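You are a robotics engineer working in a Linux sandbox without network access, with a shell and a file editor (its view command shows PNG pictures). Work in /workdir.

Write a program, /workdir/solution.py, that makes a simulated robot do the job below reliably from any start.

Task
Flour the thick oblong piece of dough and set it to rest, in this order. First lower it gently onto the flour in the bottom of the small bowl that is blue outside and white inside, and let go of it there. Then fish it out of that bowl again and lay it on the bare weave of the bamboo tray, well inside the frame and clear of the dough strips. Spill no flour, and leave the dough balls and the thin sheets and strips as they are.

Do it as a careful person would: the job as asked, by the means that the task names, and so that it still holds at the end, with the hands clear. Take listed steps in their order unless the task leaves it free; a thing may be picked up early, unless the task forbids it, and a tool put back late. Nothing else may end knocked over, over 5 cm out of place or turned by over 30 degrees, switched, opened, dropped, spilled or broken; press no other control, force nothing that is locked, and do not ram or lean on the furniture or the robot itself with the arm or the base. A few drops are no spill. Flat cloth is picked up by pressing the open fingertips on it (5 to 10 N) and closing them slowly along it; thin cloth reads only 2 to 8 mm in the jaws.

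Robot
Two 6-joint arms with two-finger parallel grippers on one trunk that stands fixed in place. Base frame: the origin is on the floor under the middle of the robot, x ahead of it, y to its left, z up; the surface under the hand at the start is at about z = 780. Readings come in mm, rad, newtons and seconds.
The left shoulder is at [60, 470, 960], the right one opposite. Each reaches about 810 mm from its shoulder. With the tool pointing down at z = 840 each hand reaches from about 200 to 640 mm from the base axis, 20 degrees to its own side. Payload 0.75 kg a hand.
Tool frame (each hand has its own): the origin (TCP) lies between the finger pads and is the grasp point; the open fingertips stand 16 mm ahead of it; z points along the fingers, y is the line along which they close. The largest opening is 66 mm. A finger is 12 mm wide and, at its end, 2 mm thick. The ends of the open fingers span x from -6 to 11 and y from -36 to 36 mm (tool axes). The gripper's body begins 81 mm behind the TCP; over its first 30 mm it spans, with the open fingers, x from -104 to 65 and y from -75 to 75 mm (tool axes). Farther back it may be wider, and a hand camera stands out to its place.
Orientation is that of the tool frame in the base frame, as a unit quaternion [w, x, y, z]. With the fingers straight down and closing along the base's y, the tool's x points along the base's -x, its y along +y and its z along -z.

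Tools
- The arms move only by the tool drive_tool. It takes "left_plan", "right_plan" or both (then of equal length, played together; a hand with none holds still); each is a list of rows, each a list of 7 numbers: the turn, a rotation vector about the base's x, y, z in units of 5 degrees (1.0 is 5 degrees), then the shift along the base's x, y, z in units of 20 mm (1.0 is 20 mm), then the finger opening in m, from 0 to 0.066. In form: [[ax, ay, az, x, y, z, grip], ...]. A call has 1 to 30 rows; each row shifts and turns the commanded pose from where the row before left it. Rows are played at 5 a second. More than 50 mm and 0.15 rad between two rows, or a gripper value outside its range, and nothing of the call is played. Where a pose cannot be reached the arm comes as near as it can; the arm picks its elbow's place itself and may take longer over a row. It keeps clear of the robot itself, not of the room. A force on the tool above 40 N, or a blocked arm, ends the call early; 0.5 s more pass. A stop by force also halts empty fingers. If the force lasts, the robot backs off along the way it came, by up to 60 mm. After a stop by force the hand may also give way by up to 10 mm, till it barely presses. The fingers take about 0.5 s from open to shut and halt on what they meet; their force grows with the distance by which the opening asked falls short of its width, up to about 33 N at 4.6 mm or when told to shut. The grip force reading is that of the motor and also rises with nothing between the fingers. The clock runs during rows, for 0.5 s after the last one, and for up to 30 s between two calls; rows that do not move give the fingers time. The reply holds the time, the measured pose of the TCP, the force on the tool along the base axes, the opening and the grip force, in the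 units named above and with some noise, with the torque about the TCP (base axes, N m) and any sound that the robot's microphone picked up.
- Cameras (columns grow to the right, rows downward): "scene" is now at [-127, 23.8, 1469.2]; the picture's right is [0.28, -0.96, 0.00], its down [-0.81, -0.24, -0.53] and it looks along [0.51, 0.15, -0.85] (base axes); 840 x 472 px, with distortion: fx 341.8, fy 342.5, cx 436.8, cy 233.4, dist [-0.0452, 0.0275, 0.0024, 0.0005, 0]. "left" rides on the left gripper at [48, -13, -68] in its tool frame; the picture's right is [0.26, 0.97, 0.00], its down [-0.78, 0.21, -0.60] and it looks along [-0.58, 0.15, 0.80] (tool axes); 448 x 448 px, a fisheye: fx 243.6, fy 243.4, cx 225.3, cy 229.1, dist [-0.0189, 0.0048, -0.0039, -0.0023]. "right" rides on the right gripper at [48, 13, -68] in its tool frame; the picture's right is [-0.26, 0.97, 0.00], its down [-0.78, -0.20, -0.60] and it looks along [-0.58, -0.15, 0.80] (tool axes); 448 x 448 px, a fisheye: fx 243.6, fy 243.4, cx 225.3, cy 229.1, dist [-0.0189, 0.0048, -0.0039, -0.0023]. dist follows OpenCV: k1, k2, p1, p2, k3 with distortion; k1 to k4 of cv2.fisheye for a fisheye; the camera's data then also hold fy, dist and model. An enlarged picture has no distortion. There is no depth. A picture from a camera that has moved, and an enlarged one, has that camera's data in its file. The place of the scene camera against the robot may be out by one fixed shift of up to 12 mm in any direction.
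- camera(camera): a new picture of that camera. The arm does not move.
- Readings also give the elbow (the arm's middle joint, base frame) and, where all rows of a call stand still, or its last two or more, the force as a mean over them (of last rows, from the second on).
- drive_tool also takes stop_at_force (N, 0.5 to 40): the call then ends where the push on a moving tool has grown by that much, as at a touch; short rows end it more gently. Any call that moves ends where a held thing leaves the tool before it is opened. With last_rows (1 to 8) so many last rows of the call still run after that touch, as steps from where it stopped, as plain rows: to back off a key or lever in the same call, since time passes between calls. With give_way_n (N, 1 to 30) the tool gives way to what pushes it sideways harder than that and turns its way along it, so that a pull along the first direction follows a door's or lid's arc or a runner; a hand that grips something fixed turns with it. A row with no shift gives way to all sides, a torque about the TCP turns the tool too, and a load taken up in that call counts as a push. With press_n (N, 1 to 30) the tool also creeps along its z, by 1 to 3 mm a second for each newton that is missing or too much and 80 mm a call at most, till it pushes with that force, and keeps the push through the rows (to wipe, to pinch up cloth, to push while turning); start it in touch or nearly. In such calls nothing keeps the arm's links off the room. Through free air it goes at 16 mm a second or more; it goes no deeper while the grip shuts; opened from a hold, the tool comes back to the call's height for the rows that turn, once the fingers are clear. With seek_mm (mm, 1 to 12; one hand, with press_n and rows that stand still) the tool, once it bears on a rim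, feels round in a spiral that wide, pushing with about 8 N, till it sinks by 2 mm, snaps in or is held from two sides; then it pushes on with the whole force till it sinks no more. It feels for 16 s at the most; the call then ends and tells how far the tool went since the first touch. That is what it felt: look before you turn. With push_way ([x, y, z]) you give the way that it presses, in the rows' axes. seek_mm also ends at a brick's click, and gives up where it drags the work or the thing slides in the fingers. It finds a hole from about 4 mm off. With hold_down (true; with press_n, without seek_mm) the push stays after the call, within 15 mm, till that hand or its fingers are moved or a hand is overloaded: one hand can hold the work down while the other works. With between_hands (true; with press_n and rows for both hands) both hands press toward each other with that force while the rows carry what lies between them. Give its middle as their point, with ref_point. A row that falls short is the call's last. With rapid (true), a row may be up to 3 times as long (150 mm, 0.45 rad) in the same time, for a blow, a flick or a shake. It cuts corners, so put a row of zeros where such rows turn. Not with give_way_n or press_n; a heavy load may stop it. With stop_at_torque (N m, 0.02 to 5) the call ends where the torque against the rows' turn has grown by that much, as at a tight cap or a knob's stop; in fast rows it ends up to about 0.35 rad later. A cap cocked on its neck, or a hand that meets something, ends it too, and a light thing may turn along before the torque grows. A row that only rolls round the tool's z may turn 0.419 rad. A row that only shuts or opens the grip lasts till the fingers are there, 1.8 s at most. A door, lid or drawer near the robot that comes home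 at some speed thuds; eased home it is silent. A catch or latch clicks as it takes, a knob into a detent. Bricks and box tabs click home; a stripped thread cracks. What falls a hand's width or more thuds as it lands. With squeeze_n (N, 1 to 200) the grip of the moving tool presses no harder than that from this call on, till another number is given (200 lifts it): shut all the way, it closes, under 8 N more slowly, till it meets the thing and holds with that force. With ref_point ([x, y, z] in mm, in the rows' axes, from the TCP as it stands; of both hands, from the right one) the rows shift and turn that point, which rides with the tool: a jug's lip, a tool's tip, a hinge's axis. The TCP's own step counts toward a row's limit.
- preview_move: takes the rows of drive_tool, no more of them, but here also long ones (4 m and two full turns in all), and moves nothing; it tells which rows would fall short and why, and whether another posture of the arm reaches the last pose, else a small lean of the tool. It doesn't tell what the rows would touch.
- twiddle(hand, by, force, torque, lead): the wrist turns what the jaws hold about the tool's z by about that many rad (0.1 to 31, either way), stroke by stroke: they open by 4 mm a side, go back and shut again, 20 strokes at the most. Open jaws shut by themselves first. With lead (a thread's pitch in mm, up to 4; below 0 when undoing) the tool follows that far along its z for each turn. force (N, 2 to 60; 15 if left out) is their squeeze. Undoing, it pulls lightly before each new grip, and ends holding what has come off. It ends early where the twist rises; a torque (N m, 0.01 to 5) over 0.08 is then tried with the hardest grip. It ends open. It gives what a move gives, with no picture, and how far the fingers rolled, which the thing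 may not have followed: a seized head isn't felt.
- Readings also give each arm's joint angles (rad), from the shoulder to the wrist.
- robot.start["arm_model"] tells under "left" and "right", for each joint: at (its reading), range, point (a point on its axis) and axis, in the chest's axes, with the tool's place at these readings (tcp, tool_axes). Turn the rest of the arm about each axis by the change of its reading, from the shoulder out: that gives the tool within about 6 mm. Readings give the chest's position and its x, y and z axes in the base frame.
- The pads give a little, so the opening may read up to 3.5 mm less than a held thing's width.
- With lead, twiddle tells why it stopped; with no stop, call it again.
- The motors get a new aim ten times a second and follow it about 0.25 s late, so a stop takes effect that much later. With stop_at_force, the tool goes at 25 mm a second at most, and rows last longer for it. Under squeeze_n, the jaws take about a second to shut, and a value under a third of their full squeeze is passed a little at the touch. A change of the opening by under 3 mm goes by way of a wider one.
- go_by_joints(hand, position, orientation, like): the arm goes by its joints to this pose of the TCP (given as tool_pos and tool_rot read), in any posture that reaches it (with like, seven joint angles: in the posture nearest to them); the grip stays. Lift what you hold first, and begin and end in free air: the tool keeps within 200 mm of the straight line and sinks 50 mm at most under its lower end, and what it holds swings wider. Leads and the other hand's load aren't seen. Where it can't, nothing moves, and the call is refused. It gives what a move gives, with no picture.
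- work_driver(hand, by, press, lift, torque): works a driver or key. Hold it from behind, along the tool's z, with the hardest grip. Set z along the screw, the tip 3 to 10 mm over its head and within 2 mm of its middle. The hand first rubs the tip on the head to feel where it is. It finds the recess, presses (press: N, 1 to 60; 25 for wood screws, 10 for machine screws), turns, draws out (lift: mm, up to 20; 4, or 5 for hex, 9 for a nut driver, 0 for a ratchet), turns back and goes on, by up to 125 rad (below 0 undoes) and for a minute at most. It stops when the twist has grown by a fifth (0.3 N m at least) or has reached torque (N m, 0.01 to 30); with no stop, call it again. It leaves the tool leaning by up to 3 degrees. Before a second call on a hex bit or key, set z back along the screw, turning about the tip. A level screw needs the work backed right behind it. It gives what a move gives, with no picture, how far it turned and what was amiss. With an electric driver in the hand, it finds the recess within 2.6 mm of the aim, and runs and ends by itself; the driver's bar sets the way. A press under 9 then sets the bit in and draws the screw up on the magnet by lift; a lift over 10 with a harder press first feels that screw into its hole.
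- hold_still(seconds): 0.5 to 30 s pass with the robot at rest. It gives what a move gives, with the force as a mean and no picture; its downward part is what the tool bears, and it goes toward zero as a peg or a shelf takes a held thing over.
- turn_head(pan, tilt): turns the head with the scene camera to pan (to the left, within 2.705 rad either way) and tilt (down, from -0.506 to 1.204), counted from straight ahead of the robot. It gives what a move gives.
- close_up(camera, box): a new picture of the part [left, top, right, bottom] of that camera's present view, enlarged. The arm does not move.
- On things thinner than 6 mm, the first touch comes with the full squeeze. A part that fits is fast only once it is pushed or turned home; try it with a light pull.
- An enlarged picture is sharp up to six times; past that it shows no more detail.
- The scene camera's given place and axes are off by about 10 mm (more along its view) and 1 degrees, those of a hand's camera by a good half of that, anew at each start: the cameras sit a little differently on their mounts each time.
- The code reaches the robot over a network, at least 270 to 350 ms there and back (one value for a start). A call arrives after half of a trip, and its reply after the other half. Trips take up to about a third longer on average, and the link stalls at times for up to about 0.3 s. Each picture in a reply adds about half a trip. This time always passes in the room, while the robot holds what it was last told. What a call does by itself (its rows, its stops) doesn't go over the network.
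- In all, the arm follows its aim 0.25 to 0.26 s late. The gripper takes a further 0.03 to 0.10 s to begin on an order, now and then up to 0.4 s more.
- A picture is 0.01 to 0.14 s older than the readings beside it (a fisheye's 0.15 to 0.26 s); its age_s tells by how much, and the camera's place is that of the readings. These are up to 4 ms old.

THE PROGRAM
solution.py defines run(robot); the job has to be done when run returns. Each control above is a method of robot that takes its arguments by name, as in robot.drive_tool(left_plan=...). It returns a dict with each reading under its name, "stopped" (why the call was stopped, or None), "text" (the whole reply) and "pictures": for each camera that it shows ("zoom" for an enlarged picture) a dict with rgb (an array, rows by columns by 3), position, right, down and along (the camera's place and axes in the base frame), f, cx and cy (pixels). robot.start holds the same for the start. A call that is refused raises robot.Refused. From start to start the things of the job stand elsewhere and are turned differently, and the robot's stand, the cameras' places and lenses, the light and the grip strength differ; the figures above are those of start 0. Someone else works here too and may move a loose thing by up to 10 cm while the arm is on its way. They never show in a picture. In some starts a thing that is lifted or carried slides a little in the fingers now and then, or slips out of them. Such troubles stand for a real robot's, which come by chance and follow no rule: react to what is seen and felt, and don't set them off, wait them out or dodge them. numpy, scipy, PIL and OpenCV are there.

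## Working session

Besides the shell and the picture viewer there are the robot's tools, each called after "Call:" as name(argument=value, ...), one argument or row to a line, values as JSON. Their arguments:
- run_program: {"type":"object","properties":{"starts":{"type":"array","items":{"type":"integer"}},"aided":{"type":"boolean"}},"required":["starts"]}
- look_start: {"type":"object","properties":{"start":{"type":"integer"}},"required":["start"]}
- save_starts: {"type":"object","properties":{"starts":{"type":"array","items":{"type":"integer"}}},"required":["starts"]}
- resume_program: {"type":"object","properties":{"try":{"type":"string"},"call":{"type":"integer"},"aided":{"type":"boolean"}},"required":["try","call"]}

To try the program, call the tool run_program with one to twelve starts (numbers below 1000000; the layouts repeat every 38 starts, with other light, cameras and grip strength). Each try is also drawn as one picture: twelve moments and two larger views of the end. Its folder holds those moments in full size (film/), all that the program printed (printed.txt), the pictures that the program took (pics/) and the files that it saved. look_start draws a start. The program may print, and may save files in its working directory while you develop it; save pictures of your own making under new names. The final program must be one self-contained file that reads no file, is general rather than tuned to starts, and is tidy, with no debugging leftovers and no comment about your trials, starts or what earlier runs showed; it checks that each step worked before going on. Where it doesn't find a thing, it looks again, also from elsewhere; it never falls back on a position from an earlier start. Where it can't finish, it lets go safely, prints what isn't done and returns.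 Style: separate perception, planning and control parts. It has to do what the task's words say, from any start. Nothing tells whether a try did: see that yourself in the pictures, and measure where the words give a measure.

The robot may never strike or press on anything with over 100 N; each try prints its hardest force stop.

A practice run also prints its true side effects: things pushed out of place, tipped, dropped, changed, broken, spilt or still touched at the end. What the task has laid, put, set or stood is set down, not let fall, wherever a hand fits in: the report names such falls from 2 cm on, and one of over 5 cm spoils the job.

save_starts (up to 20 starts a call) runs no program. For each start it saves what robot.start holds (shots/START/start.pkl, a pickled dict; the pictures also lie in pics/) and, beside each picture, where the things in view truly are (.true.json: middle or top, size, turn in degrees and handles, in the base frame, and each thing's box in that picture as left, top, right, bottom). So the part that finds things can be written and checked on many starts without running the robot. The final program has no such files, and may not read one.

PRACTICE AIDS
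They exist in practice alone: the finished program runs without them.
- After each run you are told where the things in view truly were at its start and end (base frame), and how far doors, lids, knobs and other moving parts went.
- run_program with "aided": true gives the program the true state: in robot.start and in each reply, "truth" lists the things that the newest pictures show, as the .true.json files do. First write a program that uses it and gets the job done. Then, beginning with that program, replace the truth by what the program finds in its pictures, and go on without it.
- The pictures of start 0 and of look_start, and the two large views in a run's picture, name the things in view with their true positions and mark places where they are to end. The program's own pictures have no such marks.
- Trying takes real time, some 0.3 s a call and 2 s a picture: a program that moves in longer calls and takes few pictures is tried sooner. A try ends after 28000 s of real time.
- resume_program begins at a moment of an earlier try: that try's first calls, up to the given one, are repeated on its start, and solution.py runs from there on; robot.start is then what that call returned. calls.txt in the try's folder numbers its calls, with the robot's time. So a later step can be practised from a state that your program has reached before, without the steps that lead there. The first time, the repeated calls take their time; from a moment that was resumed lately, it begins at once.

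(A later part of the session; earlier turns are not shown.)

```bash
cd /workdir; wc -l src/*; cat src/i_job*; cat dev/build.sh; cat dev/wrap.py
```

```text
  141 src/a_head.py
  196 src/b_cam.py
   98 src/c_bowl.py
  142 src/d_dough.py
   27 src/e_scene.py
  131 src/f_plan.py
  281 src/g_arm.py
  206 src/h_skills.py
  137 src/i_job.py
 1359 total


# ======================================================================
# The job
# ======================================================================

class Job:
    """Works in rounds: each clears the view, looks at the table and takes the job one stage on."""

    ROUNDS = 16

    def __init__(self, robot):
        link = Link(robot)
        self.arms = [Arm(link, side) for side in ("left", "right")]
        self.head = Head(link)
        self.floured = False
        self.troubles = 0            # rounds that ended in trouble
        self.misses = 0              # grips in a row that came up empty
        self.taken_from = None       # the site and the yaw of the newest pick
        self.left_at = None          # where the dough was set down, unless it has been lifted since
        self.last_place = None       # where a hand last had it
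        self.measured_bowl = None    # the bowl's place as a hand has just seen it

    def stand_back(self):
        """Puts a held dough back where it was taken and parks both arms."""
        for arm in self.arms:
            if arm.holding:
                site, yaw = self.taken_from
                arm.rise(CARRY_Z + 20)
                arm.move(at_height(site.place, CARRY_Z + 20), posture(arm, site, yaw)[0], 25.0)
                self.set_down(arm, site, yaw)
            elif arm.gap < 15:
                arm.let_go(BOWL_GAP)
            arm.park()

    def survey(self):
        picture = self.head.shoot()
        scene = Scene(self.head.view(picture))
        measured, self.measured_bowl = self.measured_bowl, None
        if scene.complete and measured is not None and np.linalg.norm(scene.bowl - measured) < 70:
            self.head.true_up(scene.view, at_height(scene.bowl, RIM_Z), at_height(measured, RIM_Z))
            scene = Scene(self.head.view(picture))
        if not scene.complete:
            self.head.look_elsewhere()
            raise Trouble("the bowl and the tray are not both in sight")
        return scene

    def search_by_hand(self, scene):
        """The dough as a hand sees it, looking where the dough last was."""
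        place, self.last_place = self.last_place, None
        if place is None:
            self.head.look_elsewhere()
            raise Trouble("the dough is not in sight")
        site = site_at(scene, place)
        arm = min(self.arms, key=lambda arm: (not arm.calibrated, lean_at(arm, site)))
        dough = hover(arm, site, outward_yaw(arm, site.place))
        arm.park()
        return dough

    def set_down(self, arm, site, yaw):
        self.left_at = set_down(arm, site, yaw)
        if site.in_bowl:
            self.measured_bowl = self.left_at.place
        arm.rise(CARRY_Z, 8.0)

    def pick(self, arm, site, yaw):
        self.taken_from = site, yaw
        try:
            pick(arm, site, yaw, self.misses)
        except Lost:
            self.misses += 1
            raise
        self.misses, self.left_at = 0, None

    def transfer(self, arm, scene, source, yaw, goal):
        to_tray = goal.z == WEAVE_Z
        if to_tray:
            goal = sight_weave(arm, scene, goal)
        try:
            self.pick(arm, source, yaw)
            yaw = yaw_for(sorted(self.arms, key=lambda other: other is not arm), goal)
            carry(arm, detour(scene, source.place, goal.place), goal, yaw)
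            if to_tray and not lies_as_before(scene.view, self.head.view(self.head.shoot()), scene.weave):
                raise Trouble("the tray has been moved")
            self.set_down(arm, goal, yaw)
        finally:
            self.last_place = arm.tips[:2]

    def advance(self):
        """One round. True once the dough lies where it should."""
        self.stand_back()
        scene = self.survey()
        in_scene = scene.dough(np.array([arm.shoulder for arm in self.arms]), self.last_place)
        dough = in_scene or self.search_by_hand(scene)
        source, yaw = site_at(scene, middle_of(dough.outline)), plan_grasp(dough).yaw
        was_set_down = self.left_at is not None and self.left_at.z == source.z
        if was_set_down and source.in_bowl:
            self.floured, source = True, source._replace(crease=self.left_at.crease)
        if self.floured and was_set_down and in_scene and depth_inside(scene.weave, dough.outline).min() > 20:
            return True
        goal = tray_site(self.arms, scene.weave) if self.floured else site_at(scene, scene.bowl)
        able = [arm for arm in self.arms if can_work_at(arm, source, yaw)]
        if not able:
            raise Trouble("the dough lies out of reach")
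        arm = min(able, key=lambda arm: (not can_work_at(arm, goal), lean_at(arm, source, yaw)))
        if not arm.calibrated:
            self.measured_bowl = calibrate(arm, scene.bowl, RIM_Z + 10 * (self.troubles % 3))
        elif can_work_at(arm, goal):
            self.transfer(arm, scene, source, yaw, goal)
        else:
            self.transfer(arm, scene, source, yaw, relay_site(self.arms, scene, source.place))
        return False

    def give_up(self):
        for arm in self.arms:
            with suppress(Trouble):
                if arm.holding:
                    arm.ease_down(arm.tips[2] - 20, TABLE_Z)
                    arm.let_go(BOWL_GAP)
                arm.park()
        print("Not done: the dough is " + ("floured, but not" if self.floured else "neither floured nor")
              + " seen to rest well inside the tray.")

    def run(self):
        for _ in range(self.ROUNDS):
            try:
                if self.advance():
                    print("Done: the floured dough rests on the tray's bare weave.")
                    return
            except Trouble as trouble:
                self.troubles += 1
                print(f"Looking again, since {trouble}.")
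        self.give_up()


def run(robot):
    Job(robot).run()
#!/bin/bash
cd /workdir
if [ "$1" = final ]; then cat src/*.py > solution.py; else cat src/*.py dev/wrap.py > solution.py; fi
python -c "import ast;ast.parse(open('/workdir/solution.py').read())" && wc -l solution.py

# ---------------- dev wrapper ----------------
from copy import copy
import pickle, traceback, time as _time
np.set_printoptions(precision=1,suppress=True,linewidth=200)
_log=[]; _seen={}
_call=Link.call
def _c(self,name,**k):
    r=_call(self,name,**k); _log.append((name,k,r))
    if r.get('stopped'): print('   STOP',r['stopped'][:90])
    if 'ound' in r.get('text','') or 'thud' in r.get('text',''): print('   SOUND',[l for l in r['text'].split('\n') if 'ound' in l or 'thud' in l])
    if r.get('pictures'): print(f'[{len(_log)-1}] pic',list(r['pictures']))
    for t in r.get('truth') or []:
        if t['name'] in('flattened dough piece','cereal bowl','bamboo tray') and (t['name'] not in _seen or np.linalg.norm(np.array(t['centre'])-_seen[t['name']])>1.5):
            _seen[t['name']]=np.array(t['centre']); print('      TRUE',t['name'],t['centre'],t.get('top_z',''))
    return r
Link.call=_c
_move=Arm.move
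def _m(self,tips,axes,step=30.):
    q0=self._joints(); l0=self.lead.copy(); goal=list(self._path(tips,axes,step))[-1]
    try: _move(self,tips,axes,step)
    finally:
        q1=self._joints(); _log[-1][2]['dbg']=dict(side=self.side,q0=q0,l0=l0,q1=q1,l1=self.lead.copy(),qg=self.kinematics.inverse(*goal,q1))
        p,R=self.pose; h,t=split_axes(R)
        print(f'[{len(_log)-1}] t{self.link.readings["t"]:.0f}',self.side[0],p,'err',p-tips,'rot',np.degrees(rotation_vector(R@axes.T)),f'hd {np.degrees(h):.0f} lean {np.degrees(np.linalg.norm(t)):.0f}','F',self._reading('force').round(),'gap',self._reading('finger_gap'),self._reading('finger_force'))
Arm.move=_m
def _wrapf(name,fmt):
    f=globals()[name]
    def g(*a,**k):
        r=f(*a,**k); print('   ',name,fmt(r,a)); return r
    globals()[name]=g
_wrapf('plan_grasp',lambda r,a:f'{r.place} yaw {np.degrees(r.yaw):.0f} w {r.width:.1f} mid {middle_of(a[0][0])} area {cv2.contourArea(a[0][0].astype(np.float32)):.0f}')
_wrapf('fit_hand_error',lambda r,a:f'{np.degrees(r[0].tilt)} {r[0].lift[2]:.1f} bowl {r[1]} misfit {r[2]:.2f} mount {a[0].error}')
_wrapf('see_bowl',lambda r,a:r)
def _wrapm(name):
    f=getattr(Arm,name)
    def g(self,*a,**k):
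        f(self,*a,**k); print(f'[{len(_log)-1}] t{self.link.readings["t"]:.0f}',name,np.array(a,float),self.tips,'F',self._reading('force').round(),'gap',self._reading('finger_gap'),self._reading('finger_force'))
    setattr(Arm,name,g)
_wrapf('find_spot',lambda r,a:None if r is None else r-a[2]);_wrapm('grip_by_steps');_wrapm('sink');_wrapm('grip');_wrapm('let_go')
for _n in('tray_site','relay_site','detour','lies_as_before','site_at'): _wrapf(_n,lambda r,a:r)
_wrapf('yaw_for',lambda r,a:round(np.degrees(r)))
_fd=find_dough; _tops=[]
def find_dough(top,*a):
    r=_fd(top,*a); t=copy(top); t.rgb=np.clip(t.rgb+.5,0,255).astype(np.uint8); d=dict(t.__dict__); d.pop('xy'); _tops.append((len(_log)-1,d,a,r and r[0])); return r
_fb=find_dough_in_bowl
def find_dough_in_bowl(view,bowl):
    r=_fb(view,bowl); t=TopView(view,bowl,74.,802.,1.); t.rgb=np.clip(t.rgb+.5,0,255).astype(np.uint8); d=dict(t.__dict__); d.pop('xy'); _tops.append((len(_log)-1,d,'bowl',r and r[0])); return r
_view=Arm.view
def _v(self,shot,*a):
    shot.picture['dbg']=dict(mount=self.camera.error,err=np.r_[np.degrees(self.error.tilt),self.error.lift[2]],gap=shot.gap,loaded=shot.loaded); return _view(self,shot,*a)
Arm.view=_v
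_run=run
def run(robot):
    _log.append(('start',{},robot.start))
    try: _run(robot)
    except Exception: print(traceback.format_exc())
    finally:
        pickle.dump(_log,open('log.pkl','wb')); pickle.dump(_tops,open('tops.pkl','wb')); print('\n'*3000)
```

```bash
cd /workdir; sed -n 120,330p runs/096_start280/printed.txt | grep -v '^$' | cut -c1-170; grep -H "Looking again\|Not done\|Done" runs/096_*/printed.txt
```

```text
    detour [325.   32.4]
[96] t170 r [324.   30.3 867.8] err [-1.  -2.1 -6.2] rot [-0.4 -0.2  0.4] hd -117 lean 0 F [-14. -25.  -3.] gap 6.0 1.2
[97] t172 r [310.   81.2 871.7] err [ 0.   1.2 -2.3] rot [ 3.3 -0.9 -0.1] hd -105 lean 10 F [14. 24.  0.] gap 6.0 0.8
[98] t174 r [310.1  76.8 803.7] err [ 0.1 -3.2 -0.3] rot [ 0.3 -0.7 -0. ] hd -105 lean 8 F [ 1. -1.  3.] gap 6.0 1.1
[99] t175 sink [4.] [308.9  76.  798.9] F [-1. -3.  4.] gap 6.0 1.4
[100] t176 sink [4.] [309.1  76.2 795.7] F [ 1. -1.  5.] gap 6.0 1.1
[101] t178 sink [4.] [309.3  77.  792.8] F [3. 5. 5.] gap 6.0 1.4
[102] t179 sink [4.] [309.6  77.3 789.6] F [3. 4. 6.] gap 6.0 1.1
[103] t180 sink [4.] [309.6  77.6 787.1] F [2. 3. 7.] gap 5.9 1.6
[104] t181 sink [3.1] [309.6  77.8 784.9] F [-2. -6.  7.] gap 5.9 0.7
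[105] t186 let_go [66.] [309.5  77.9 784.7] F [1. 3. 0.] gap 65.2 0.0
[106] t190 r [310.   75.7 866.1] err [ 0.5 -2.2 -7.9] rot [ 0.7 -0.8  0.2] hd -105 lean 9 F [-1. -2. -7.] gap 65.2 0.0
[107] t191 r [312.5  80.3 913.4] err [2.5 4.6 5.4] rot [ 3.5 -1.8  0.2] hd -105 lean 13 F [10. 22. -1.] gap 65.2 0.1
[108] t195 r [ 303.9 -557.8 1057.7] err [ 3.9  2.4 17.8] rot [-1.2 -1.9  0.2] hd -180 lean 2 F [-8.  3. -8.] gap 65.2 0.1
[109] pic ['zoom']
    site_at Site(place=array([305. ,  83.7]), z=780.0, in_bowl=False, crease=None)
    plan_grasp [306.2  83.3] yaw 74 w 31.6 mid [305.   83.7] area 4440
    tray_site Site(place=array([667.1, 419.9]), z=789.0, in_bowl=False, crease=None)
[110] t200 l [660.1 418.3 907.1] err [ -7.   -1.6 -16.9] rot [ 0.4 -5.5 -0. ] hd 175 lean 14 F [-12.   2.   1.] gap 66.0 0.1
[111] pic ['left']
    find_spot [-2. -8.]
[112] t205 l [305.2  86.6 908.1] err [0.2 3.  4.1] rot [-0.3  2.3  0.2] hd 74 lean 2 F [-9. 14. -2.] gap 66.0 0.0
[113] pic ['left']
    plan_grasp [303.4  83.9] yaw 78 w 26.1 mid [302.6  80. ] area 4223
[114] t207 l [302.7  86.  871.8] err [-0.7  2.1 -2.2] rot [ 0.3 -0.3 -0.3] hd 78 lean 0 F [ 2. -3.  5.] gap 66.0 0.0
[115] pic ['left']
    plan_grasp [304.   87.4] yaw 76 w 25.4 mid [302.9  81.5] area 4193
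[116] t210 l [303.1  88.7 831.7] err [-0.9  1.3  1.7] rot [0.1 0.4 0.6] hd 77 lean 0 F [ 1. -3.  5.] gap 66.0 0.1
[117] pic ['left']
    plan_grasp [304.  87.] yaw 80 w 25.1 mid [303.3  81. ] area 4175
[118] t212 l [304.3  87.9 808.4] err [ 0.3  0.9 -1.6] rot [ 0.2 -0.3 -0.8] hd 79 lean 0 F [-0.  2.  5.] gap 66.0 0.1
[119] pic ['left']
    plan_grasp [304.1  88. ] yaw 78 w 24.6 mid [303.6  82. ] area 4117
[120] t215 l [304.5  89.1 794.4] err [ 0.4  1.1 -0.6] rot [-0.1  0.1  0.2] hd 78 lean 0 F [-4.  4.  4.] gap 38.3 0.0
[121] t216 sink [4.] [305.   88.4 791.2] F [-1. -0.  5.] gap 38.3 0.1
[122] t217 sink [4.] [305.1  88.5 787.1] F [ 0. -1.  5.] gap 38.3 0.1
[123] t218 sink [3.1] [305.   88.6 784.7] F [ 0. -0.  6.] gap 38.3 0.0
[125] t224 grip [11.] [305.1  88.7 783. ] F [-3.  4.  4.] gap 6.9 0.8
[126] t226 l [307.9  85.8 824.2] err [ 2.8 -2.9  2.2] rot [-0.  -0.4  0. ] hd 78 lean 0 F [-1. -1. -9.] gap 6.9 0.5
[127] t228 l [309.7  85.1 873.7] err [ 1.7 -0.7 -0.3] rot [ 0.1 -0.5  0. ] hd 78 lean 1 F [ 1. -0. -8.] gap 6.9 0.5
    yaw_for 175
    detour [380.  293.7]
[128] t231 l [379.4 293.  879.4] err [-0.6 -0.6  5.4] rot [ 2.3 -0.7 -0.1] hd 151 lean 2 F [13. -7. -1.] gap 6.9 0.6
[129] t235 l [664.2 411.8 863.2] err [ -0.9  -0.1 -10.8] rot [-0.5 -2.3 -0.1] hd 175 lean 11 F [-26.   1.  -0.] gap 6.9 0.6
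[130] pic ['zoom']
    lies_as_before True
[131] t237 l [665.1 412.3 813.3] err [-0.   0.5  0.3] rot [ 0.2 -0.3 -0. ] hd 175 lean 9 F [-22.   2.   2.] gap 6.9 0.9
   STOP stopped in row 4 (left hand): the held thing left the tool; the commanded pose is now the 
Looking again, since the left hand has lost the dough.
Looking again, since the left hand did not open.
Looking again, since the left hand did not open.
[139] t368 let_go [38.] [665.8 412.5 807.6] F [19. -2.  2.] gap 37.6 0.0
[140] t370 l [665.5 412.9 898. ] err [ -0.4   0.4 -10. ] rot [-0.3 -3.1 -0.3] hd 175 lean 13 F [ 1.  0. -7.] gap 37.6 0.0
[141] t373 l [ 306.5  559.3 1063.6] err [ 6.5 -0.5 23.7] rot [ 0.2 -2.7  0.2] hd -180 lean 3 F [11.  4.  5.] gap 37.6 0.1
[142] pic ['zoom']
    site_at Site(place=array([683.6, 439.3]), z=789.0, in_bowl=False, crease=None)
    plan_grasp [683.5 439.1] yaw 164 w 35.5 mid [683.6 439.3] area 4798
    tray_site Site(place=array([667.3, 428. ]), z=789.0, in_bowl=False, crease=None)
[143] t378 l [660.6 428.5 905.6] err [ -6.7   0.4 -18.4] rot [-0.3 -4.8 -0.2] hd 176 lean 14 F [-12.   1.   2.] gap 66.1 0.2
[144] pic ['left']
    find_spot [-2. -8.]
[145] t380 l [684.3 439.7 901.4] err [ 0.7  0.3 -2.6] rot [-0.8 -4.9  0. ] hd 164 lean 18 F [-22.  -0.   0.] gap 66.1 0.0
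[146] pic ['left']
    plan_grasp [672.4 427.1] yaw 174 w 26.4 mid [676.4 426.6] area 4046
[147] t382 l [672.6 426.  876.5] err [ 0.1 -1.1  2.5] rot [ 0.2 -3.5 -0.7] hd 173 lean 14 F [-13.   1.   1.] gap 66.1 0.0
[148] pic ['left']
    plan_grasp [670.  427.2] yaw 174 w 26.7 mid [674.  427.5] area 4152
[149] t384 l [666.  427.5 834.6] err [-3.9  0.3 -4.4] rot [-0.4 -0.5  0.2] hd 174 lean 11 F [4. 0. 5.] gap 66.1 0.0
[150] pic ['left']
    plan_grasp [670.6 427. ] yaw 176 w 26.1 mid [674.6 427.3] area 4205
[151] t386 l [665.7 427.9 813.5] err [-4.9  0.8 -5.5] rot [0.2 0.2 0.1] hd 176 lean 10 F [ 3. -0.  5.] gap 66.1 0.0
[152] pic ['left']
    plan_grasp [670.6 427.2] yaw 174 w 26.2 mid [674.6 427.6] area 4154
[153] t389 l [669.2 428.4 799.5] err [-1.4  1.2 -4.5] rot [-0.4  0.4  0.1] hd 174 lean 10 F [-7.  2.  2.] gap 40.0 0.0
[154] t390 sink [4.] [670.3 428.3 798.8] F [-6.  0.  4.] gap 40.0 0.1
[155] t392 sink [4.] [670.3 428.2 795.5] F [5. 0. 5.] gap 40.0 0.0
[156] t393 sink [2.5] [669.6 428.4 792.2] F [-8.  1.  5.] gap 40.0 0.0
[158] t397 grip [11.] [669.6 428.1 789.7] F [6. 1. 6.] gap 7.1 1.0
[159] t399 l [667.5 427.9 825.2] err [-2.1 -0.2 -5.8] rot [-0.2  0.5  0.5] hd 174 lean 10 F [ 1.  0. -9.] gap 7.1 1.0
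[160] t401 l [675.  427.1 882.3] err [ 7.5 -0.8  8.3] rot [-0.2 -4.3 -0.4] hd 174 lean 14 F [14. -0. -5.] gap 7.1 0.7
    yaw_for 175
    detour [665.3 420. ]
[161] t403 l [668.7 420.7 879.3] err [3.4 0.7 5.3] rot [ -0.8 -12.7  -0.2] hd 175 lean 13 F [-10.   1.  -1.] gap 7.1 0.8
[162] t404 l [665.5 419.2 874.7] err [ 0.2 -0.8  0.7] rot [-0.4 -2.9 -0.1] hd 175 lean 12 F [ 4. -0.  2.] gap 7.1 1.1
[163] pic ['zoom']
    lies_as_before True
[164] t407 l [669.6 418.4 825.1] err [ 4.3 -1.6 12.1] rot [-0.3 -2.4 -0.3] hd 175 lean 11 F [-7.  0.  3.] gap 7.1 0.8
[167] t411 sink [4.] [668.4 418.9 816.8] F [-5.  1.  3.] gap 3.2 4.0
[168] t412 sink [4.] [668.8 419.1 815.3] F [ 7. -0.  4.] gap 3.2 3.8
[169] t414 sink [4.] [669.5 418.9 813.7] F [ 4. -0.  4.] gap 3.2 3.5
[170] t415 sink [4.] [668.9 418.9 808. ] F [-7. -0.  4.] gap 3.2 3.9
[171] t416 sink [4.] [669.9 418.7 805.3] F [1. 0. 4.] gap 3.2 3.7
[172] t417 sink [4.] [669.5 418.8 801.3] F [ 2. -0.  6.] gap 3.2 4.3
[173] t419 sink [4.] [668.4 418.9 796.1] F [-6.  0.  4.] gap 3.2 3.6
[174] t423 let_go [66.] [668.7 419.4 793.8] F [2. 1. 3.] gap 65.2 0.0
[175] t426 l [668.1 418.6 871.2] err [-0.5 -0.7 -2.8] rot [-0.1 -0.7 -0.1] hd 174 lean 12 F [ 7. -1. -7.] gap 65.2 0.0
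[176] t428 l [670.1 419.4 908.2] err [2.  0.8 0.2] rot [-0.  -3.2 -0.3] hd 174 lean 15 F [ 5. -0. -8.] gap 65.2 0.0
[177] t431 l [ 303.5  559.8 1062.1] err [ 3.5 -0.  22.2] rot [-0.  -2.3 -0.1] hd 180 lean 2 F [11.  4.  4.] gap 65.2 0.1
[178] pic ['zoom']
    site_at Site(place=array([683.1, 426.8]), z=789.0, in_bowl=False, crease=None)
    plan_grasp [684.2 434.9] yaw 158 w 20.4 mid [683.1 426.8] area 4430
Done: the floured dough rests on the tray's bare weave.
runs/096_start254/printed.txt:Done: the floured dough rests on the tray's bare weave.
runs/096_start266/printed.txt:Done: the floured dough rests on the tray's bare weave.
runs/096_start267/printed.txt:Done: the floured dough rests on the tray's bare weave.
runs/096_start271/printed.txt:Done: the floured dough rests on the tray's bare weave.
runs/096_start272/printed.txt:Done: the floured dough rests on the tray's bare weave.
runs/096_start274/printed.txt:Done: the floured dough rests on the tray's bare weave.
runs/096_start277/printed.txt:Done: the floured dough rests on the tray's bare weave.
runs/096_start278/printed.txt:Done: the floured dough rests on the tray's bare weave.
runs/096_start280/printed.txt:Looking again, since the left hand has lost the dough.
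runs/096_start280/printed.txt:Looking again, since the left hand did not open.
runs/096_start280/printed.txt:Looking again, since the left hand did not open.
runs/096_start280/printed.txt:Done: the floured dough rests on the tray's bare weave.
runs/096_start285/printed.txt:Done: the floured dough rests on the tray's bare weave.
runs/096_start290/printed.txt:Done: the floured dough rests on the tray's bare weave.
runs/096_start294/printed.txt:Looking again, since the left hand has lost the dough.
runs/096_start294/printed.txt:Done: the floured dough rests on the tray's bare weave.
```

```bash
cd /workdir; cat src/a_head.py src/h_skills.py
```

```text
"""Flour the thick piece of dough in the small bowl and lay it on the bamboo tray.

Lengths are in mm and angles in rad, in the robot's base frame, unless noted.
"""
from collections import namedtuple
from contextlib import suppress
from itertools import cycle

import cv2
import numpy as np
from scipy import ndimage
from scipy.optimize import least_squares, minimize
from scipy.spatial.transform import Rotation

UP = np.array([0.0, 0.0, 1.0])
TIPS = np.array([0.0, 0.0, 16.0])    # between the fingertips, in the tool's axes
FULL_GAP = 66.0                      # widest opening of the jaws

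TABLE_Z = 780.0
TABLE_FRONT = np.array([330.0, 0.0])  # the part of the table between the arms
RIM_Z = TABLE_Z + 68.0               # the small bowl
RIM_RADIUS = 74.0
BOWL_Z = TABLE_Z + 23.0              # fingertips this high stay out of the flour that the dough rests on
WEAVE_Z = TABLE_Z + 9.0              # the tray
DOUGH_THICKNESS = 9.0
DOUGH_RADIUS = 49.0                  # from its middle to its corners


class Trouble(Exception):
    """A step did not work; the job looks again and goes on from what it sees."""


class Lost(Trouble):
    """The jaws are empty where they should hold the dough."""


# ======================================================================
# Geometry
# ======================================================================

def rotation(vector):
    return cv2.Rodrigues(np.asarray(vector, float))[0]


def rotation_vector(matrix):
    return cv2.Rodrigues(matrix)[0].ravel()


def wrap(angle, period=2 * np.pi):
    return (angle + period / 2) % period - period / 2


def direction(angle):
    return np.array([np.cos(angle), np.sin(angle)])


def bearing(vector):
    return float(np.arctan2(vector[1], vector[0]))


def at_height(xy, z):
    xy = np.asarray(xy, float)[..., :2]
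    return np.concatenate([xy, np.full(xy.shape[:-1] + (1,), float(z))], -1)


def grid(centre, half, step):
    xs, ys = (np.arange(-h, h + 1, step) for h in np.broadcast_to(half, 2))
    return np.stack(np.meshgrid(xs, ys), -1).reshape(-1, 2) + centre


def tool_axes(heading, lean=0.0):
    """Fingers down, the tool's x along the heading, and the fingers leaning towards it."""
    return rotation(UP * heading) @ np.diag([1.0, -1.0, -1.0]) @ rotation([0.0, lean, 0.0])


def split_axes(axes):
    """Heading and tilt (a level rotation vector) of a tool that points roughly down."""
    axis = np.cross(-UP, axes[:, 2])
    size = np.linalg.norm(axis)
    tilt = axis * np.arctan2(size, -axes[2, 2]) / max(size, 1e-9)
    return bearing(rotation(-tilt) @ axes[:, 0]), tilt


class Kinematics:
    """One arm's six moving joints, from robot.start["arm_model"]."""

    LEVER = 200.0        # weighs angles against lengths
    RESERVE = 20.0       # the arm stays this much short of full stretch

    def __init__(self, start, side):
        model = start["arm_model"][side]
        chest = np.array(start["chest position"], float)
        axes = np.array(model["axis"], float)
        self.used = np.flatnonzero(np.linalg.norm(axes, axis=1) > 0.5)
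        self.axes = axes[self.used] / np.linalg.norm(axes[self.used], axis=1, keepdims=True)
        self.points = np.array(model["point"], float)[self.used] + chest
        self.home = np.array(model["at"], float)[self.used]
        self.limits = np.array(model["range"], float)[self.used]
        self.home_tcp = np.array(model["tcp"], float) + chest
        self.home_axes = Rotation.from_matrix(np.array(model["tool_axes"]).T).as_matrix()
        self.shoulder, elbow, wrist = self.points[[1, 2, 4]]
        self.reach = np.linalg.norm(elbow - self.shoulder) + np.linalg.norm(wrist - elbow) - self.RESERVE
        self.hand_length = np.linalg.norm(self.home_tcp - wrist) + TIPS[2]

    def spare_reach(self, tips, axes):
        return self.reach - np.linalg.norm(tips - self.hand_length * axes[:, 2] - self.shoulder)

    def lean_out(self, tips, axes):
        """The axes, leant away from the shoulder just so far that the fingertips get to their place."""
        pivot = np.cross(tips - self.shoulder, UP)
        step = rotation(0.002 * pivot / np.linalg.norm(pivot))
        for _ in range(400):
            if self.spare_reach(tips, axes) >= 0:
                break
            axes = step @ axes
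        return axes

    def forward(self, joints):
        """TCP, tool axes and Jacobian."""
        turn, shift, axes, points = np.eye(3), np.zeros(3), [], []
        for axis, point, angle in zip(self.axes, self.points, joints - self.home):
            axes.append(turn @ axis)
            points.append(turn @ point + shift)
            step = rotation(axis * angle)
            shift = shift + turn @ (point - step @ point)
            turn = turn @ step
        tcp = turn @ self.home_tcp + shift
        axes = np.array(axes)
        jacobian = np.vstack([np.cross(axes, tcp - np.array(points)).T, axes.T * self.LEVER])
        return tcp, turn @ self.home_axes, jacobian

    def inverse(self, tcp, axes, seed):
        joints = np.array(seed, float)
        for _ in range(40):
            now_tcp, now_axes, jacobian = self.forward(joints)
            miss = np.r_[tcp - now_tcp, self.LEVER * rotation_vector(axes @ now_axes.T)]
            if np.linalg.norm(miss) < 0.05:
                break
            step = np.linalg.solve(jacobian.T @ jacobian + 20 * np.eye(6), jacobian.T @ miss)
            joints = np.clip(joints + step / max(1.0, np.abs(step).max() / 0.3), *self.limits.T)
        return joints


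# ======================================================================
# Control: what a hand does
# ======================================================================

CARRY_Z = RIM_Z + 26.0
BOWL_GAP = 38.0          # jaws opened this far stay clear of the bowl's wall
FOLD_GAP = 14.0          # jaws closed this far have raised a fold, whose sides are about to meet
FOLD_WIDTH = 38.0        # a dough that looks narrower than this stands in a fold


def look_for(arm, name, find):
    """What `find` makes out in the hand's view; at need the hand rises and looks again."""
    for z in (0.0, CARRY_Z + 30, CARRY_Z + 100):
        arm.rise(z)
        found = find(arm.view(arm.shoot()))
        if found is not None:
            return found
    raise Trouble(f"the {arm.side} hand does not see the {name}")


def see_bowl(arm, near):
    return look_for(arm, "bowl", lambda view: find_rim(view, near)).middle


def sight_rim(arm, shot, near, errors):
    """The rim in a shot, under that error of the hand which shows it best, or None."""
    found = [(find_rim(view, near), view) for view in (arm.view(shot, error) for error in errors)]
    rim, view = max(found, key=lambda item: len(item[0].points) if item[0] else 0)
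    return rim and Sighting(shot.picture, (rim.points - view.position) @ view.axes, rim.middle)


def fit_hand(arm, shots, bowl, errors):
    """The hand's error and the bowl's middle that suit the shots."""
    arm.camera.calibrate(shots)
    for least in (2, 3, 3):
        sightings = list(filter(None, (sight_rim(arm, shot, bowl, errors) for shot in shots)))
        if len(sightings) < least:
            raise Trouble(f"the {arm.side} hand does not see the bowl's rim well enough")
        error, bowl, misfit = fit_hand_error(arm.camera, arm.shoulder, sightings, bowl)
        errors = [error]
    if misfit > 1.8:
        raise Trouble("the bowl's rim does not show alike from all sides")
    return error, bowl


def calibrate(arm, bowl, z):
    """Finds the true mount of the camera and the true tilt and height of the hand. Returns the bowl's place.

    The hand looks at the bowl's rim from four places above z, and follows a bowl that is found elsewhere.
    """
    guesses = [HandError(arm.shoulder, (roll, pitch, 0.0, 0.0)) for roll in (0, -4, 4) for pitch in (0, -4, 4, -8, 8)]
    shots = []
    for back, side, height, gap in ((50, 30, 85, 44), (40, -25, 45, 22), (45, 0, 28, 66), (15, 0, 24, 36)):
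        arm.asked_gap = gap
        for _ in range(2):
            aimed_at, yaw = bowl, outward_yaw(arm, bowl)
            place = bowl - back * direction(yaw) + side * direction(yaw + np.pi / 2)
            arm.move(at_height(place, z + height), tool_axes(yaw + np.pi))
            shot = arm.shoot()
            sighting = sight_rim(arm, shot, bowl, guesses)
            bowl = sighting.middle if sighting else bowl
            if np.linalg.norm(bowl - aimed_at) < 50:
                break
        shots.append(shot)
    arm.error, bowl = fit_hand(arm, shots, bowl, guesses)
    arm.calibrated = True
    arm.rise(CARRY_Z + 20)
    return bowl


def sight_weave(arm, scene, site):
    """A site on the tray as the empty hand's camera finds it, or else as the head's less exact one did."""
    arm.asked_gap = FULL_GAP
    arm.move(at_height(site.place, CARRY_Z + 50), posture(arm, site, outward_yaw(arm, site.place))[0])
    with suppress(Trouble):
        return site._replace(place=look_for(arm, "weave", lambda view: find_spot(view, scene.view, site.place)))
    return site


def see_dough(arm, site, radius):
    """The dough near a site, by the hand's camera."""
    def on_open_ground(view):
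        top = TopView(view, site.place, radius + 50, site.z + 5, (view.position[2] - site.z) / 220)
        return find_dough(top, 0.33, [site.place], radius)

    def in_bowl(view):
        """An enlarged picture is exposed for the white bowl, which glares in a plain one."""
        rim = find_rim(view, site.place)
        if rim is None:
            return None
        bottom = at_height(rim.middle + 58.0 * direction(np.arange(12) * np.pi / 6).T, BOWL_Z)
        close = arm.view(arm.shoot(view.box_around(bottom)))
        return find_dough_in_bowl(close, rim.middle) or find_dough_in_bowl(view, rim.middle)

    return look_for(arm, "dough", in_bowl if site.in_bowl else on_open_ground)


def hover(arm, site, yaw):
    """Takes the open hand high over a site and returns the dough that it sees there."""
    arm.asked_gap = BOWL_GAP if site.in_bowl else FULL_GAP
    arm.move(at_height(site.place, CARRY_Z + 30), posture(arm, site, yaw)[0])
    return see_dough(arm, site, 150.0)


def approach_dough(arm, site, yaw):
    """Comes down over the dough by stages, looking anew at each."""
    grasp = plan_grasp(hover(arm, site, yaw), site.crease)
    for z in (CARRY_Z,) if site.in_bowl else (CARRY_Z, site.z + 50, site.z + 30):
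        site = site._replace(place=grasp.place)
        arm.move(at_height(site.place, z), posture(arm, site, grasp.yaw)[0], 10.0)
        grasp = plan_grasp(see_dough(arm, site, 50.0), site.crease)
        if np.linalg.norm(grasp.place - site.place) > 20:
            raise Trouble("the dough is no longer where it was")
    return grasp, posture(arm, site._replace(place=grasp.place), grasp.yaw)[0]


def come_down(arm, place, z, axes, anew):
    """The joints' play leaves the hand a little off its place; coming down anew mends that."""
    if anew:
        arm.move(at_height(place, z + 15), axes, 5.0)
    arm.move(at_height(place, z), axes, 5.0)


def straddle(arm, site, grasp, axes):
    """Centres the open jaws just above the dough."""
    spare = (arm.asked_gap - grasp.width) / 2
    leeway = 1.3 if site.in_bowl else np.clip(0.6 * spare, 1.6, 3.0)
    for anew in (False, True, True, True):
        come_down(arm, grasp.place, site.z + 15, axes, anew)
        if spare < 4 and not site.in_bowl:
            outline = see_dough(arm, site._replace(place=grasp.place), 25.0).outline
            grasp = centred_grasp(outline, grasp.place, grasp.yaw, 14.0)
        if abs((arm.tips[:2] - grasp.place) @ direction(grasp.yaw + np.pi / 2)) < leeway:
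            break


def touch_down(arm, z):
    if not arm.ease_down(z, z - 20):
        raise Trouble("the fingertips did not meet the surface")


def pick(arm, site, yaw, misses):
    """Takes the dough across its middle and lifts it.

    A flat dough is pushed together into a fold; a fold that already stands is only pinched. In the bowl
    the fingers stay above the flour and close slowly right on the fold, since a dough that is dragged
    through the flour flicks it out. Each miss lets them go deeper.
    """
    grasp, axes = approach_dough(arm, site, yaw)
    arm.asked_gap = float(np.clip(grasp.width + 14, BOWL_GAP, FULL_GAP))
    if site.in_bowl:
        arm.move(at_height(grasp.place, RIM_Z - 8), axes, 8.0)
    straddle(arm, site, grasp, axes)
    if site.in_bowl:
        arm.sink_to(site.z + 2 - 4 * min(misses, 2))
        arm.grip_by_steps()
    elif grasp.width < FOLD_WIDTH and not misses:
        arm.sink_to(site.z + 4)
        arm.grip(FOLD_GAP - 3)
    else:
        touch_down(arm, site.z)
        arm.grip(FOLD_GAP)
    arm.move(at_height(arm.tips, site.z + 42), axes, 7.0)
    arm.rise(CARRY_Z, 12.0)


def carry(arm, via, site, yaw):
    arm.move(at_height(via, CARRY_Z), tool_axes(outward_yaw(arm, via) + np.pi), 25.0)
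    arm.move(at_height(site.place, CARRY_Z), posture(arm, site, yaw)[0], 25.0)


def lower_into_bowl(arm, site, yaw):
    """Lowers the held dough onto the flour and lets go. Returns the site as the hand found it."""
    for z in (CARRY_Z - 4, RIM_Z + 10, RIM_Z - 15):
        for _ in range(4):
            site = site._replace(place=see_bowl(arm, site.place))
            axes, lean = posture(arm, site, yaw)
            if lean > BOWL_LEAN + LEAN_SLACK:
                raise Trouble(f"the bowl is too far for the {arm.side} hand")
            if np.linalg.norm(arm.tips[:2] - site.place) < 12:
                break
            arm.rise(CARRY_Z)
            arm.move(at_height(site.place, CARRY_Z), axes, 15.0)
        else:
            raise Trouble("the hand did not get over the middle of the bowl")
        arm.move(at_height(site.place, z), axes, 8.0)
    for anew in (False, True, True):
        come_down(arm, site.place, site.z + 13, axes, anew)
        if np.linalg.norm(arm.tips[:2] - site.place) < 3.5:
            break
    arm.sink_to(site.z)
    tips, axes = arm.pose
    arm.let_go(BOWL_GAP)
    return site._replace(crease=Crease(tips[:2] - site.place, split_axes(axes)[0]))


def set_down(arm, site, yaw):
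    """Leaves the held dough at the site under the hand. Returns where that was."""
    if site.in_bowl:
        return lower_into_bowl(arm, site, yaw)
    arm.move(at_height(site.place, site.z + 24), posture(arm, site, yaw)[0], 10.0)
    arm.sink_to(site.z + (8 if site.z == WEAVE_Z else 4))
    arm.let_go(FULL_GAP)
    return site
```

```bash
cd /workdir; cat src/g_arm.py
```

```text
# ======================================================================
# Control: the arms and the head
# ======================================================================

class Link:
    """The robot with its newest readings."""

    def __init__(self, robot):
        self.robot = robot
        self.readings = robot.start

    def call(self, name, **arguments):
        try:
            reply = getattr(self.robot, name)(**arguments)
        except self.robot.Refused as refusal:
            raise Trouble(f"{name} was refused: {refusal}") from refusal
        if "left_tool_pos" in reply:
            self.readings = reply
        return reply

    def picture(self, camera, box=None):
        if box is None:
            return self.call("camera", camera=camera)["pictures"][camera]
        return self.call("close_up", camera=camera, box=box)["pictures"]["zoom"]


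class Arm:
    """Brings the fingertips to true poses, allowing for the play that friction gives the joints."""

    PLAY = np.array([0.006, 0.042, 0.018, 0.009, 0.011, 0.006]) / 2
    ROW_SHIFT = 45.0
    ROW_TURN = 0.14
    MOST_LEAN = np.radians(45.0)
    FULL_SQUEEZE = 200.0
    HOLDING_SQUEEZE = 2.0
    HOLDING_GAP = 7.0        # a squeeze that goes on past this presses a ridge out below the fingertips
    PINCH_GAP = 6.3          # holds a fold with no squeeze to follow it
    LEAST_GAP = 3.0          # jaws that get this close with no force are empty
    JAW_STEP = 3.6           # a row; the jaws do not follow steps under 3 mm

    def __init__(self, link, side):
        self.link, self.side = link, side
        self.kinematics = Kinematics(link.readings, side)
        self.shoulder = self.kinematics.shoulder
        self.camera = HandCamera(link.readings["pictures"][side], *self._read_tcp())
        self.error = HandError(self.shoulder)
        self.calibrated = False
        self.lead = np.zeros(6)          # how far each joint's aim is ahead of it, within its play
        self.asked_gap = self.sent_gap = FULL_GAP
        self.holding = False
        self.parked = False

    def _reading(self, name):
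        return np.array(self.link.readings[f"{self.side}_{name}"], float)

    def _read_tcp(self):
        return self._reading("tool_pos"), Rotation.from_quat(np.roll(self._reading("tool_rot"), -1)).as_matrix()

    def _joints(self):
        return self.kinematics.inverse(*self._read_tcp(), self._reading("joint angles")[self.kinematics.used])

    @property
    def pose(self):
        tcp, axes = self._read_tcp()
        return self.error.to_true(tcp + axes @ TIPS, axes)

    @property
    def tips(self):
        return self.pose[0]

    @property
    def gap(self):
        return float(np.clip(self._reading("finger_gap"), 0.0, FULL_GAP))

    @property
    def slack(self):
        """Whether the jaws have closed as far as asked and press on nothing."""
        return self.gap < self.asked_gap + 1 and self._reading("finger_force") < 0.45

    def spare_reach(self, tips, axes):
        return self.kinematics.spare_reach(*self.error.to_read(tips, axes))

    def shoot(self, box=None):
        return Shot(self.link.picture(self.side, box), self.gap, self.holding)

    def view(self, shot, error=None):
        pose = (error or self.error).to_true(*self.camera.read_pose(shot.picture))
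        view = View(shot.picture, self.camera.pose(*pose))
        view.clear = self.camera.clear_pixels(view, shot.gap, shot.loaded)
        return view

    def _path(self, tips, axes, step):
        """TCP poses, as they should read, along a straight line; the wrist rolls within its range."""
        ends = []
        for place, turn in (self.pose, (tips, axes)):
            heading, tilt = split_axes(turn)
            middle = bearing(place - self.shoulder) + np.pi
            ends.append(np.r_[place, tilt, middle + wrap(heading - middle)])
        change = ends[1] - ends[0]
        count = int(max(np.linalg.norm(change[:3]) / step, np.linalg.norm(change[3:]) / 0.1)) + 1
        for state in np.linspace(*ends, count + 1)[1:]:
            place, turn = self.error.to_read(state[:3], rotation(state[3:6]) @ tool_axes(state[6]))
            turn = self.kinematics.lean_out(place, turn)
            yield place - turn @ TIPS, turn

    def _rows(self, shift, turn=np.zeros(3)):
        count = int(max(np.linalg.norm(shift) / self.ROW_SHIFT, np.linalg.norm(turn) / self.ROW_TURN)) + 1
        return [np.r_[np.degrees(turn) / 5, shift / 20] / count] * count

    def _with_jaws(self, rows):
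        """The rows with an opening that goes slowly to the asked one, and more rows where that takes longer."""
        count = max(1, int(abs(self.asked_gap - self.sent_gap) / self.JAW_STEP))
        rows = rows + [np.zeros(6)] * (count - len(rows))
        gaps = np.interp(np.arange(len(rows)) + 1, [0, count], [self.sent_gap, self.asked_gap])
        return np.c_[rows, gaps / 1000].tolist()

    def _is_harmless(self, stop):
        """Dough that yields is reported as having left the jaws, and a stretched arm's friction as a level force."""
        stretched = self.spare_reach(*self.pose) < 15 and abs(self._reading("force")[2]) < 15
        return "left the tool" in stop or ("force" in stop and stretched)

    def _drive(self, rows):
        """Plays the rows. False if they were cut short with nothing amiss."""
        rows, jaw_range = self._with_jaws(rows), sorted((self.sent_gap, self.asked_gap))
        squeeze = self.HOLDING_SQUEEZE if self.holding else self.FULL_SQUEEZE
        options = {} if self.sent_gap == self.asked_gap else {"squeeze_n": squeeze}
        self.sent_gap, self.parked = self.asked_gap, False
        for first in range(0, len(rows), 30):
            plan = {f"{self.side}_plan": rows[first:first + 30]}
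            stop = self.link.call("drive_tool", **plan, **options)["stopped"]
            if stop:
                self.link.call("hold_still", seconds=0.5)
                self.lead, self.sent_gap = np.zeros(6), np.clip(self.gap, *jaw_range)
            if stop and not self._is_harmless(stop):
                raise Trouble(f"the {self.side} arm {stop}")
            tightened = self.holding and self._tighten_if_slack()
            if stop or tightened:
                return False
        return True

    def _tighten_if_slack(self):
        if self.slack:
            self.link.call("hold_still", seconds=0.5)
        if not self.slack:
            return False
        if self.asked_gap == self.LEAST_GAP:
            self.holding = False
            raise Lost(f"the {self.side} hand has lost the dough")
        self.asked_gap = self.LEAST_GAP
        self._drive([np.zeros(6)] * 4)
        return True

    def _go(self, tips, axes, step):
        kinematics = self.kinematics
        (tcp, turn), joints = self._read_tcp(), self._joints()
        lead, run, rows = self.lead, np.zeros(6), []
        ahead = kinematics.forward(joints)[2] @ lead
        rest = joints
        for next_tcp, next_turn in self._path(tips, axes, step):
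            joints = kinematics.inverse(next_tcp, next_turn, joints)
            change = np.where(np.abs(joints - rest) > 0.0008 + 0.1 * self.PLAY, joints - rest, 0.0)
            rest = rest + change
            run = np.where(change * run < 0, 0.0, run) + change
            lead = np.where(change != 0, np.sign(change) * self.PLAY, lead)
            next_ahead = kinematics.forward(joints)[2] @ lead
            extra = next_ahead - ahead
            rows += self._rows(next_tcp - tcp + extra[:3],
                               rotation_vector(next_turn @ turn.T) + extra[3:] / kinematics.LEVER)
            tcp, turn, ahead = next_tcp, next_turn, next_ahead
        if not self._drive(rows):
            return False
        short = joints - self._joints()
        dragged = np.abs(run) > np.abs(short) + 0.002
        self.lead = np.where(dragged, lead, np.clip(lead + short, -self.PLAY, self.PLAY))
        return True

    def move(self, tips, axes, step=30.0):
        """Goes straight to a pose, by about `step` a row, leaning out where the arm is too short."""
        if -self.kinematics.lean_out(tips, axes)[2, 2] < np.cos(self.MOST_LEAN):
            raise Trouble(f"the place is too far for the {self.side} hand")
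        if not any(self._go(tips, axes, step) for _ in range(3)) or np.linalg.norm(self.tips - tips) > 45:
            raise Trouble(f"the {self.side} hand did not get to its place")

    def rise(self, z, step=15.0):
        tips, axes = self.pose
        if tips[2] < z - 3:
            self.move(at_height(tips, z), axes, step)

    def _work_jaws(self, gap):
        self.asked_gap = gap
        if not any(self._drive([]) or abs(self.gap - gap) < 3 for _ in range(4)):
            raise Trouble(f"the {self.side} hand's jaws do not move")

    def grip(self, gap):
        """Slides the fingers together to the gap, then holds with a light squeeze."""
        self._work_jaws(gap)
        self.asked_gap, self.holding = self.HOLDING_GAP, True
        self._drive([])

    def grip_by_steps(self):
        """Closes slowly to a fixed gap. Unlike closing to a squeeze, that does not overshoot at the touch."""
        for steps in (3, 2, 1, 0, 0):
            self._work_jaws(self.PINCH_GAP + steps * self.JAW_STEP)
        self.holding = True

    def let_go(self, gap):
        self.holding, self.sent_gap = False, self.gap
        self._work_jaws(gap)
        if self.gap < gap / 2:
            raise Trouble(f"the {self.side} hand did not open")

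    def ease_down(self, z, lowest):
        """Sinks to just above z, then by small steps till the fingertips rest lightly on something.

        Returns whether they did so above the lowest level.
        """
        self.sink(self.tips[2] - z - 3)
        pressed = max(0.0, self.tips[2] - z - 4)
        while pressed < 2.5:
            aim = self.tips[2] - 2.0
            if aim < lowest - 1:
                return False
            self.sink(2.0)
            short = self.tips[2] - aim
            pressed = pressed + short if short > 1.0 else 0.0
        self.sink(1.0 - pressed)
        return True

    def sink_to(self, z):
        """Sinks by small steps to z, unless something bears the hand before."""
        allowed = self.tips[2] - z + 7
        while self.tips[2] > z + 1 and allowed > 0:
            depth = min(4.0, self.tips[2] - z)
            self.sink(depth)
            allowed -= depth

    def sink(self, depth):
        """Lowers the aim straight down, which leaves the joints' play as it is."""
        count = int(abs(depth) / 4) + 1
        self._drive(self._rows(-depth / count * UP) * count)

    def park(self):
        """Up and aside, out of the head camera's sight of the table."""
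        if not self.parked:
            self.rise(RIM_Z + 60)
            place = self.shoulder + [240.0, 90.0 * np.sign(self.shoulder[1]), 80.0]
            self.move(place, tool_axes(np.pi), 40.0)
            self.parked = True


class Head:
    """The head camera. Its aim is trued on a thing whose place a hand has measured."""

    POSES = ((0.1, 0.85), (-0.1, 0.95), (0.3, 0.8))
    WORK_AREA = ((200, 0), (260, -330), (500, -420), (260, 330), (520, 740), (1000, 400))

    def __init__(self, link):
        self.link = link
        self.poses = cycle(self.POSES)
        self.box = None
        self.correction = np.eye(3)

    def look_elsewhere(self):
        pan, tilt = next(self.poses)
        self.link.call("turn_head", pan=pan, tilt=tilt)
        self.box = View(self.link.picture("scene")).box_around(at_height(self.WORK_AREA, TABLE_Z))

    def shoot(self):
        if self.box is None:
            self.look_elsewhere()
        return self.link.picture("scene", self.box)

    def view(self, picture):
        position, axes = camera_pose(picture)
        return View(picture, (position, self.correction @ axes))

    def true_up(self, view, seen, measured):
        a, b = ((point - view.position) / np.linalg.norm(point - view.position) for point in (seen, measured))
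        self.correction = rotation(np.cross(a, b)) @ self.correction
```

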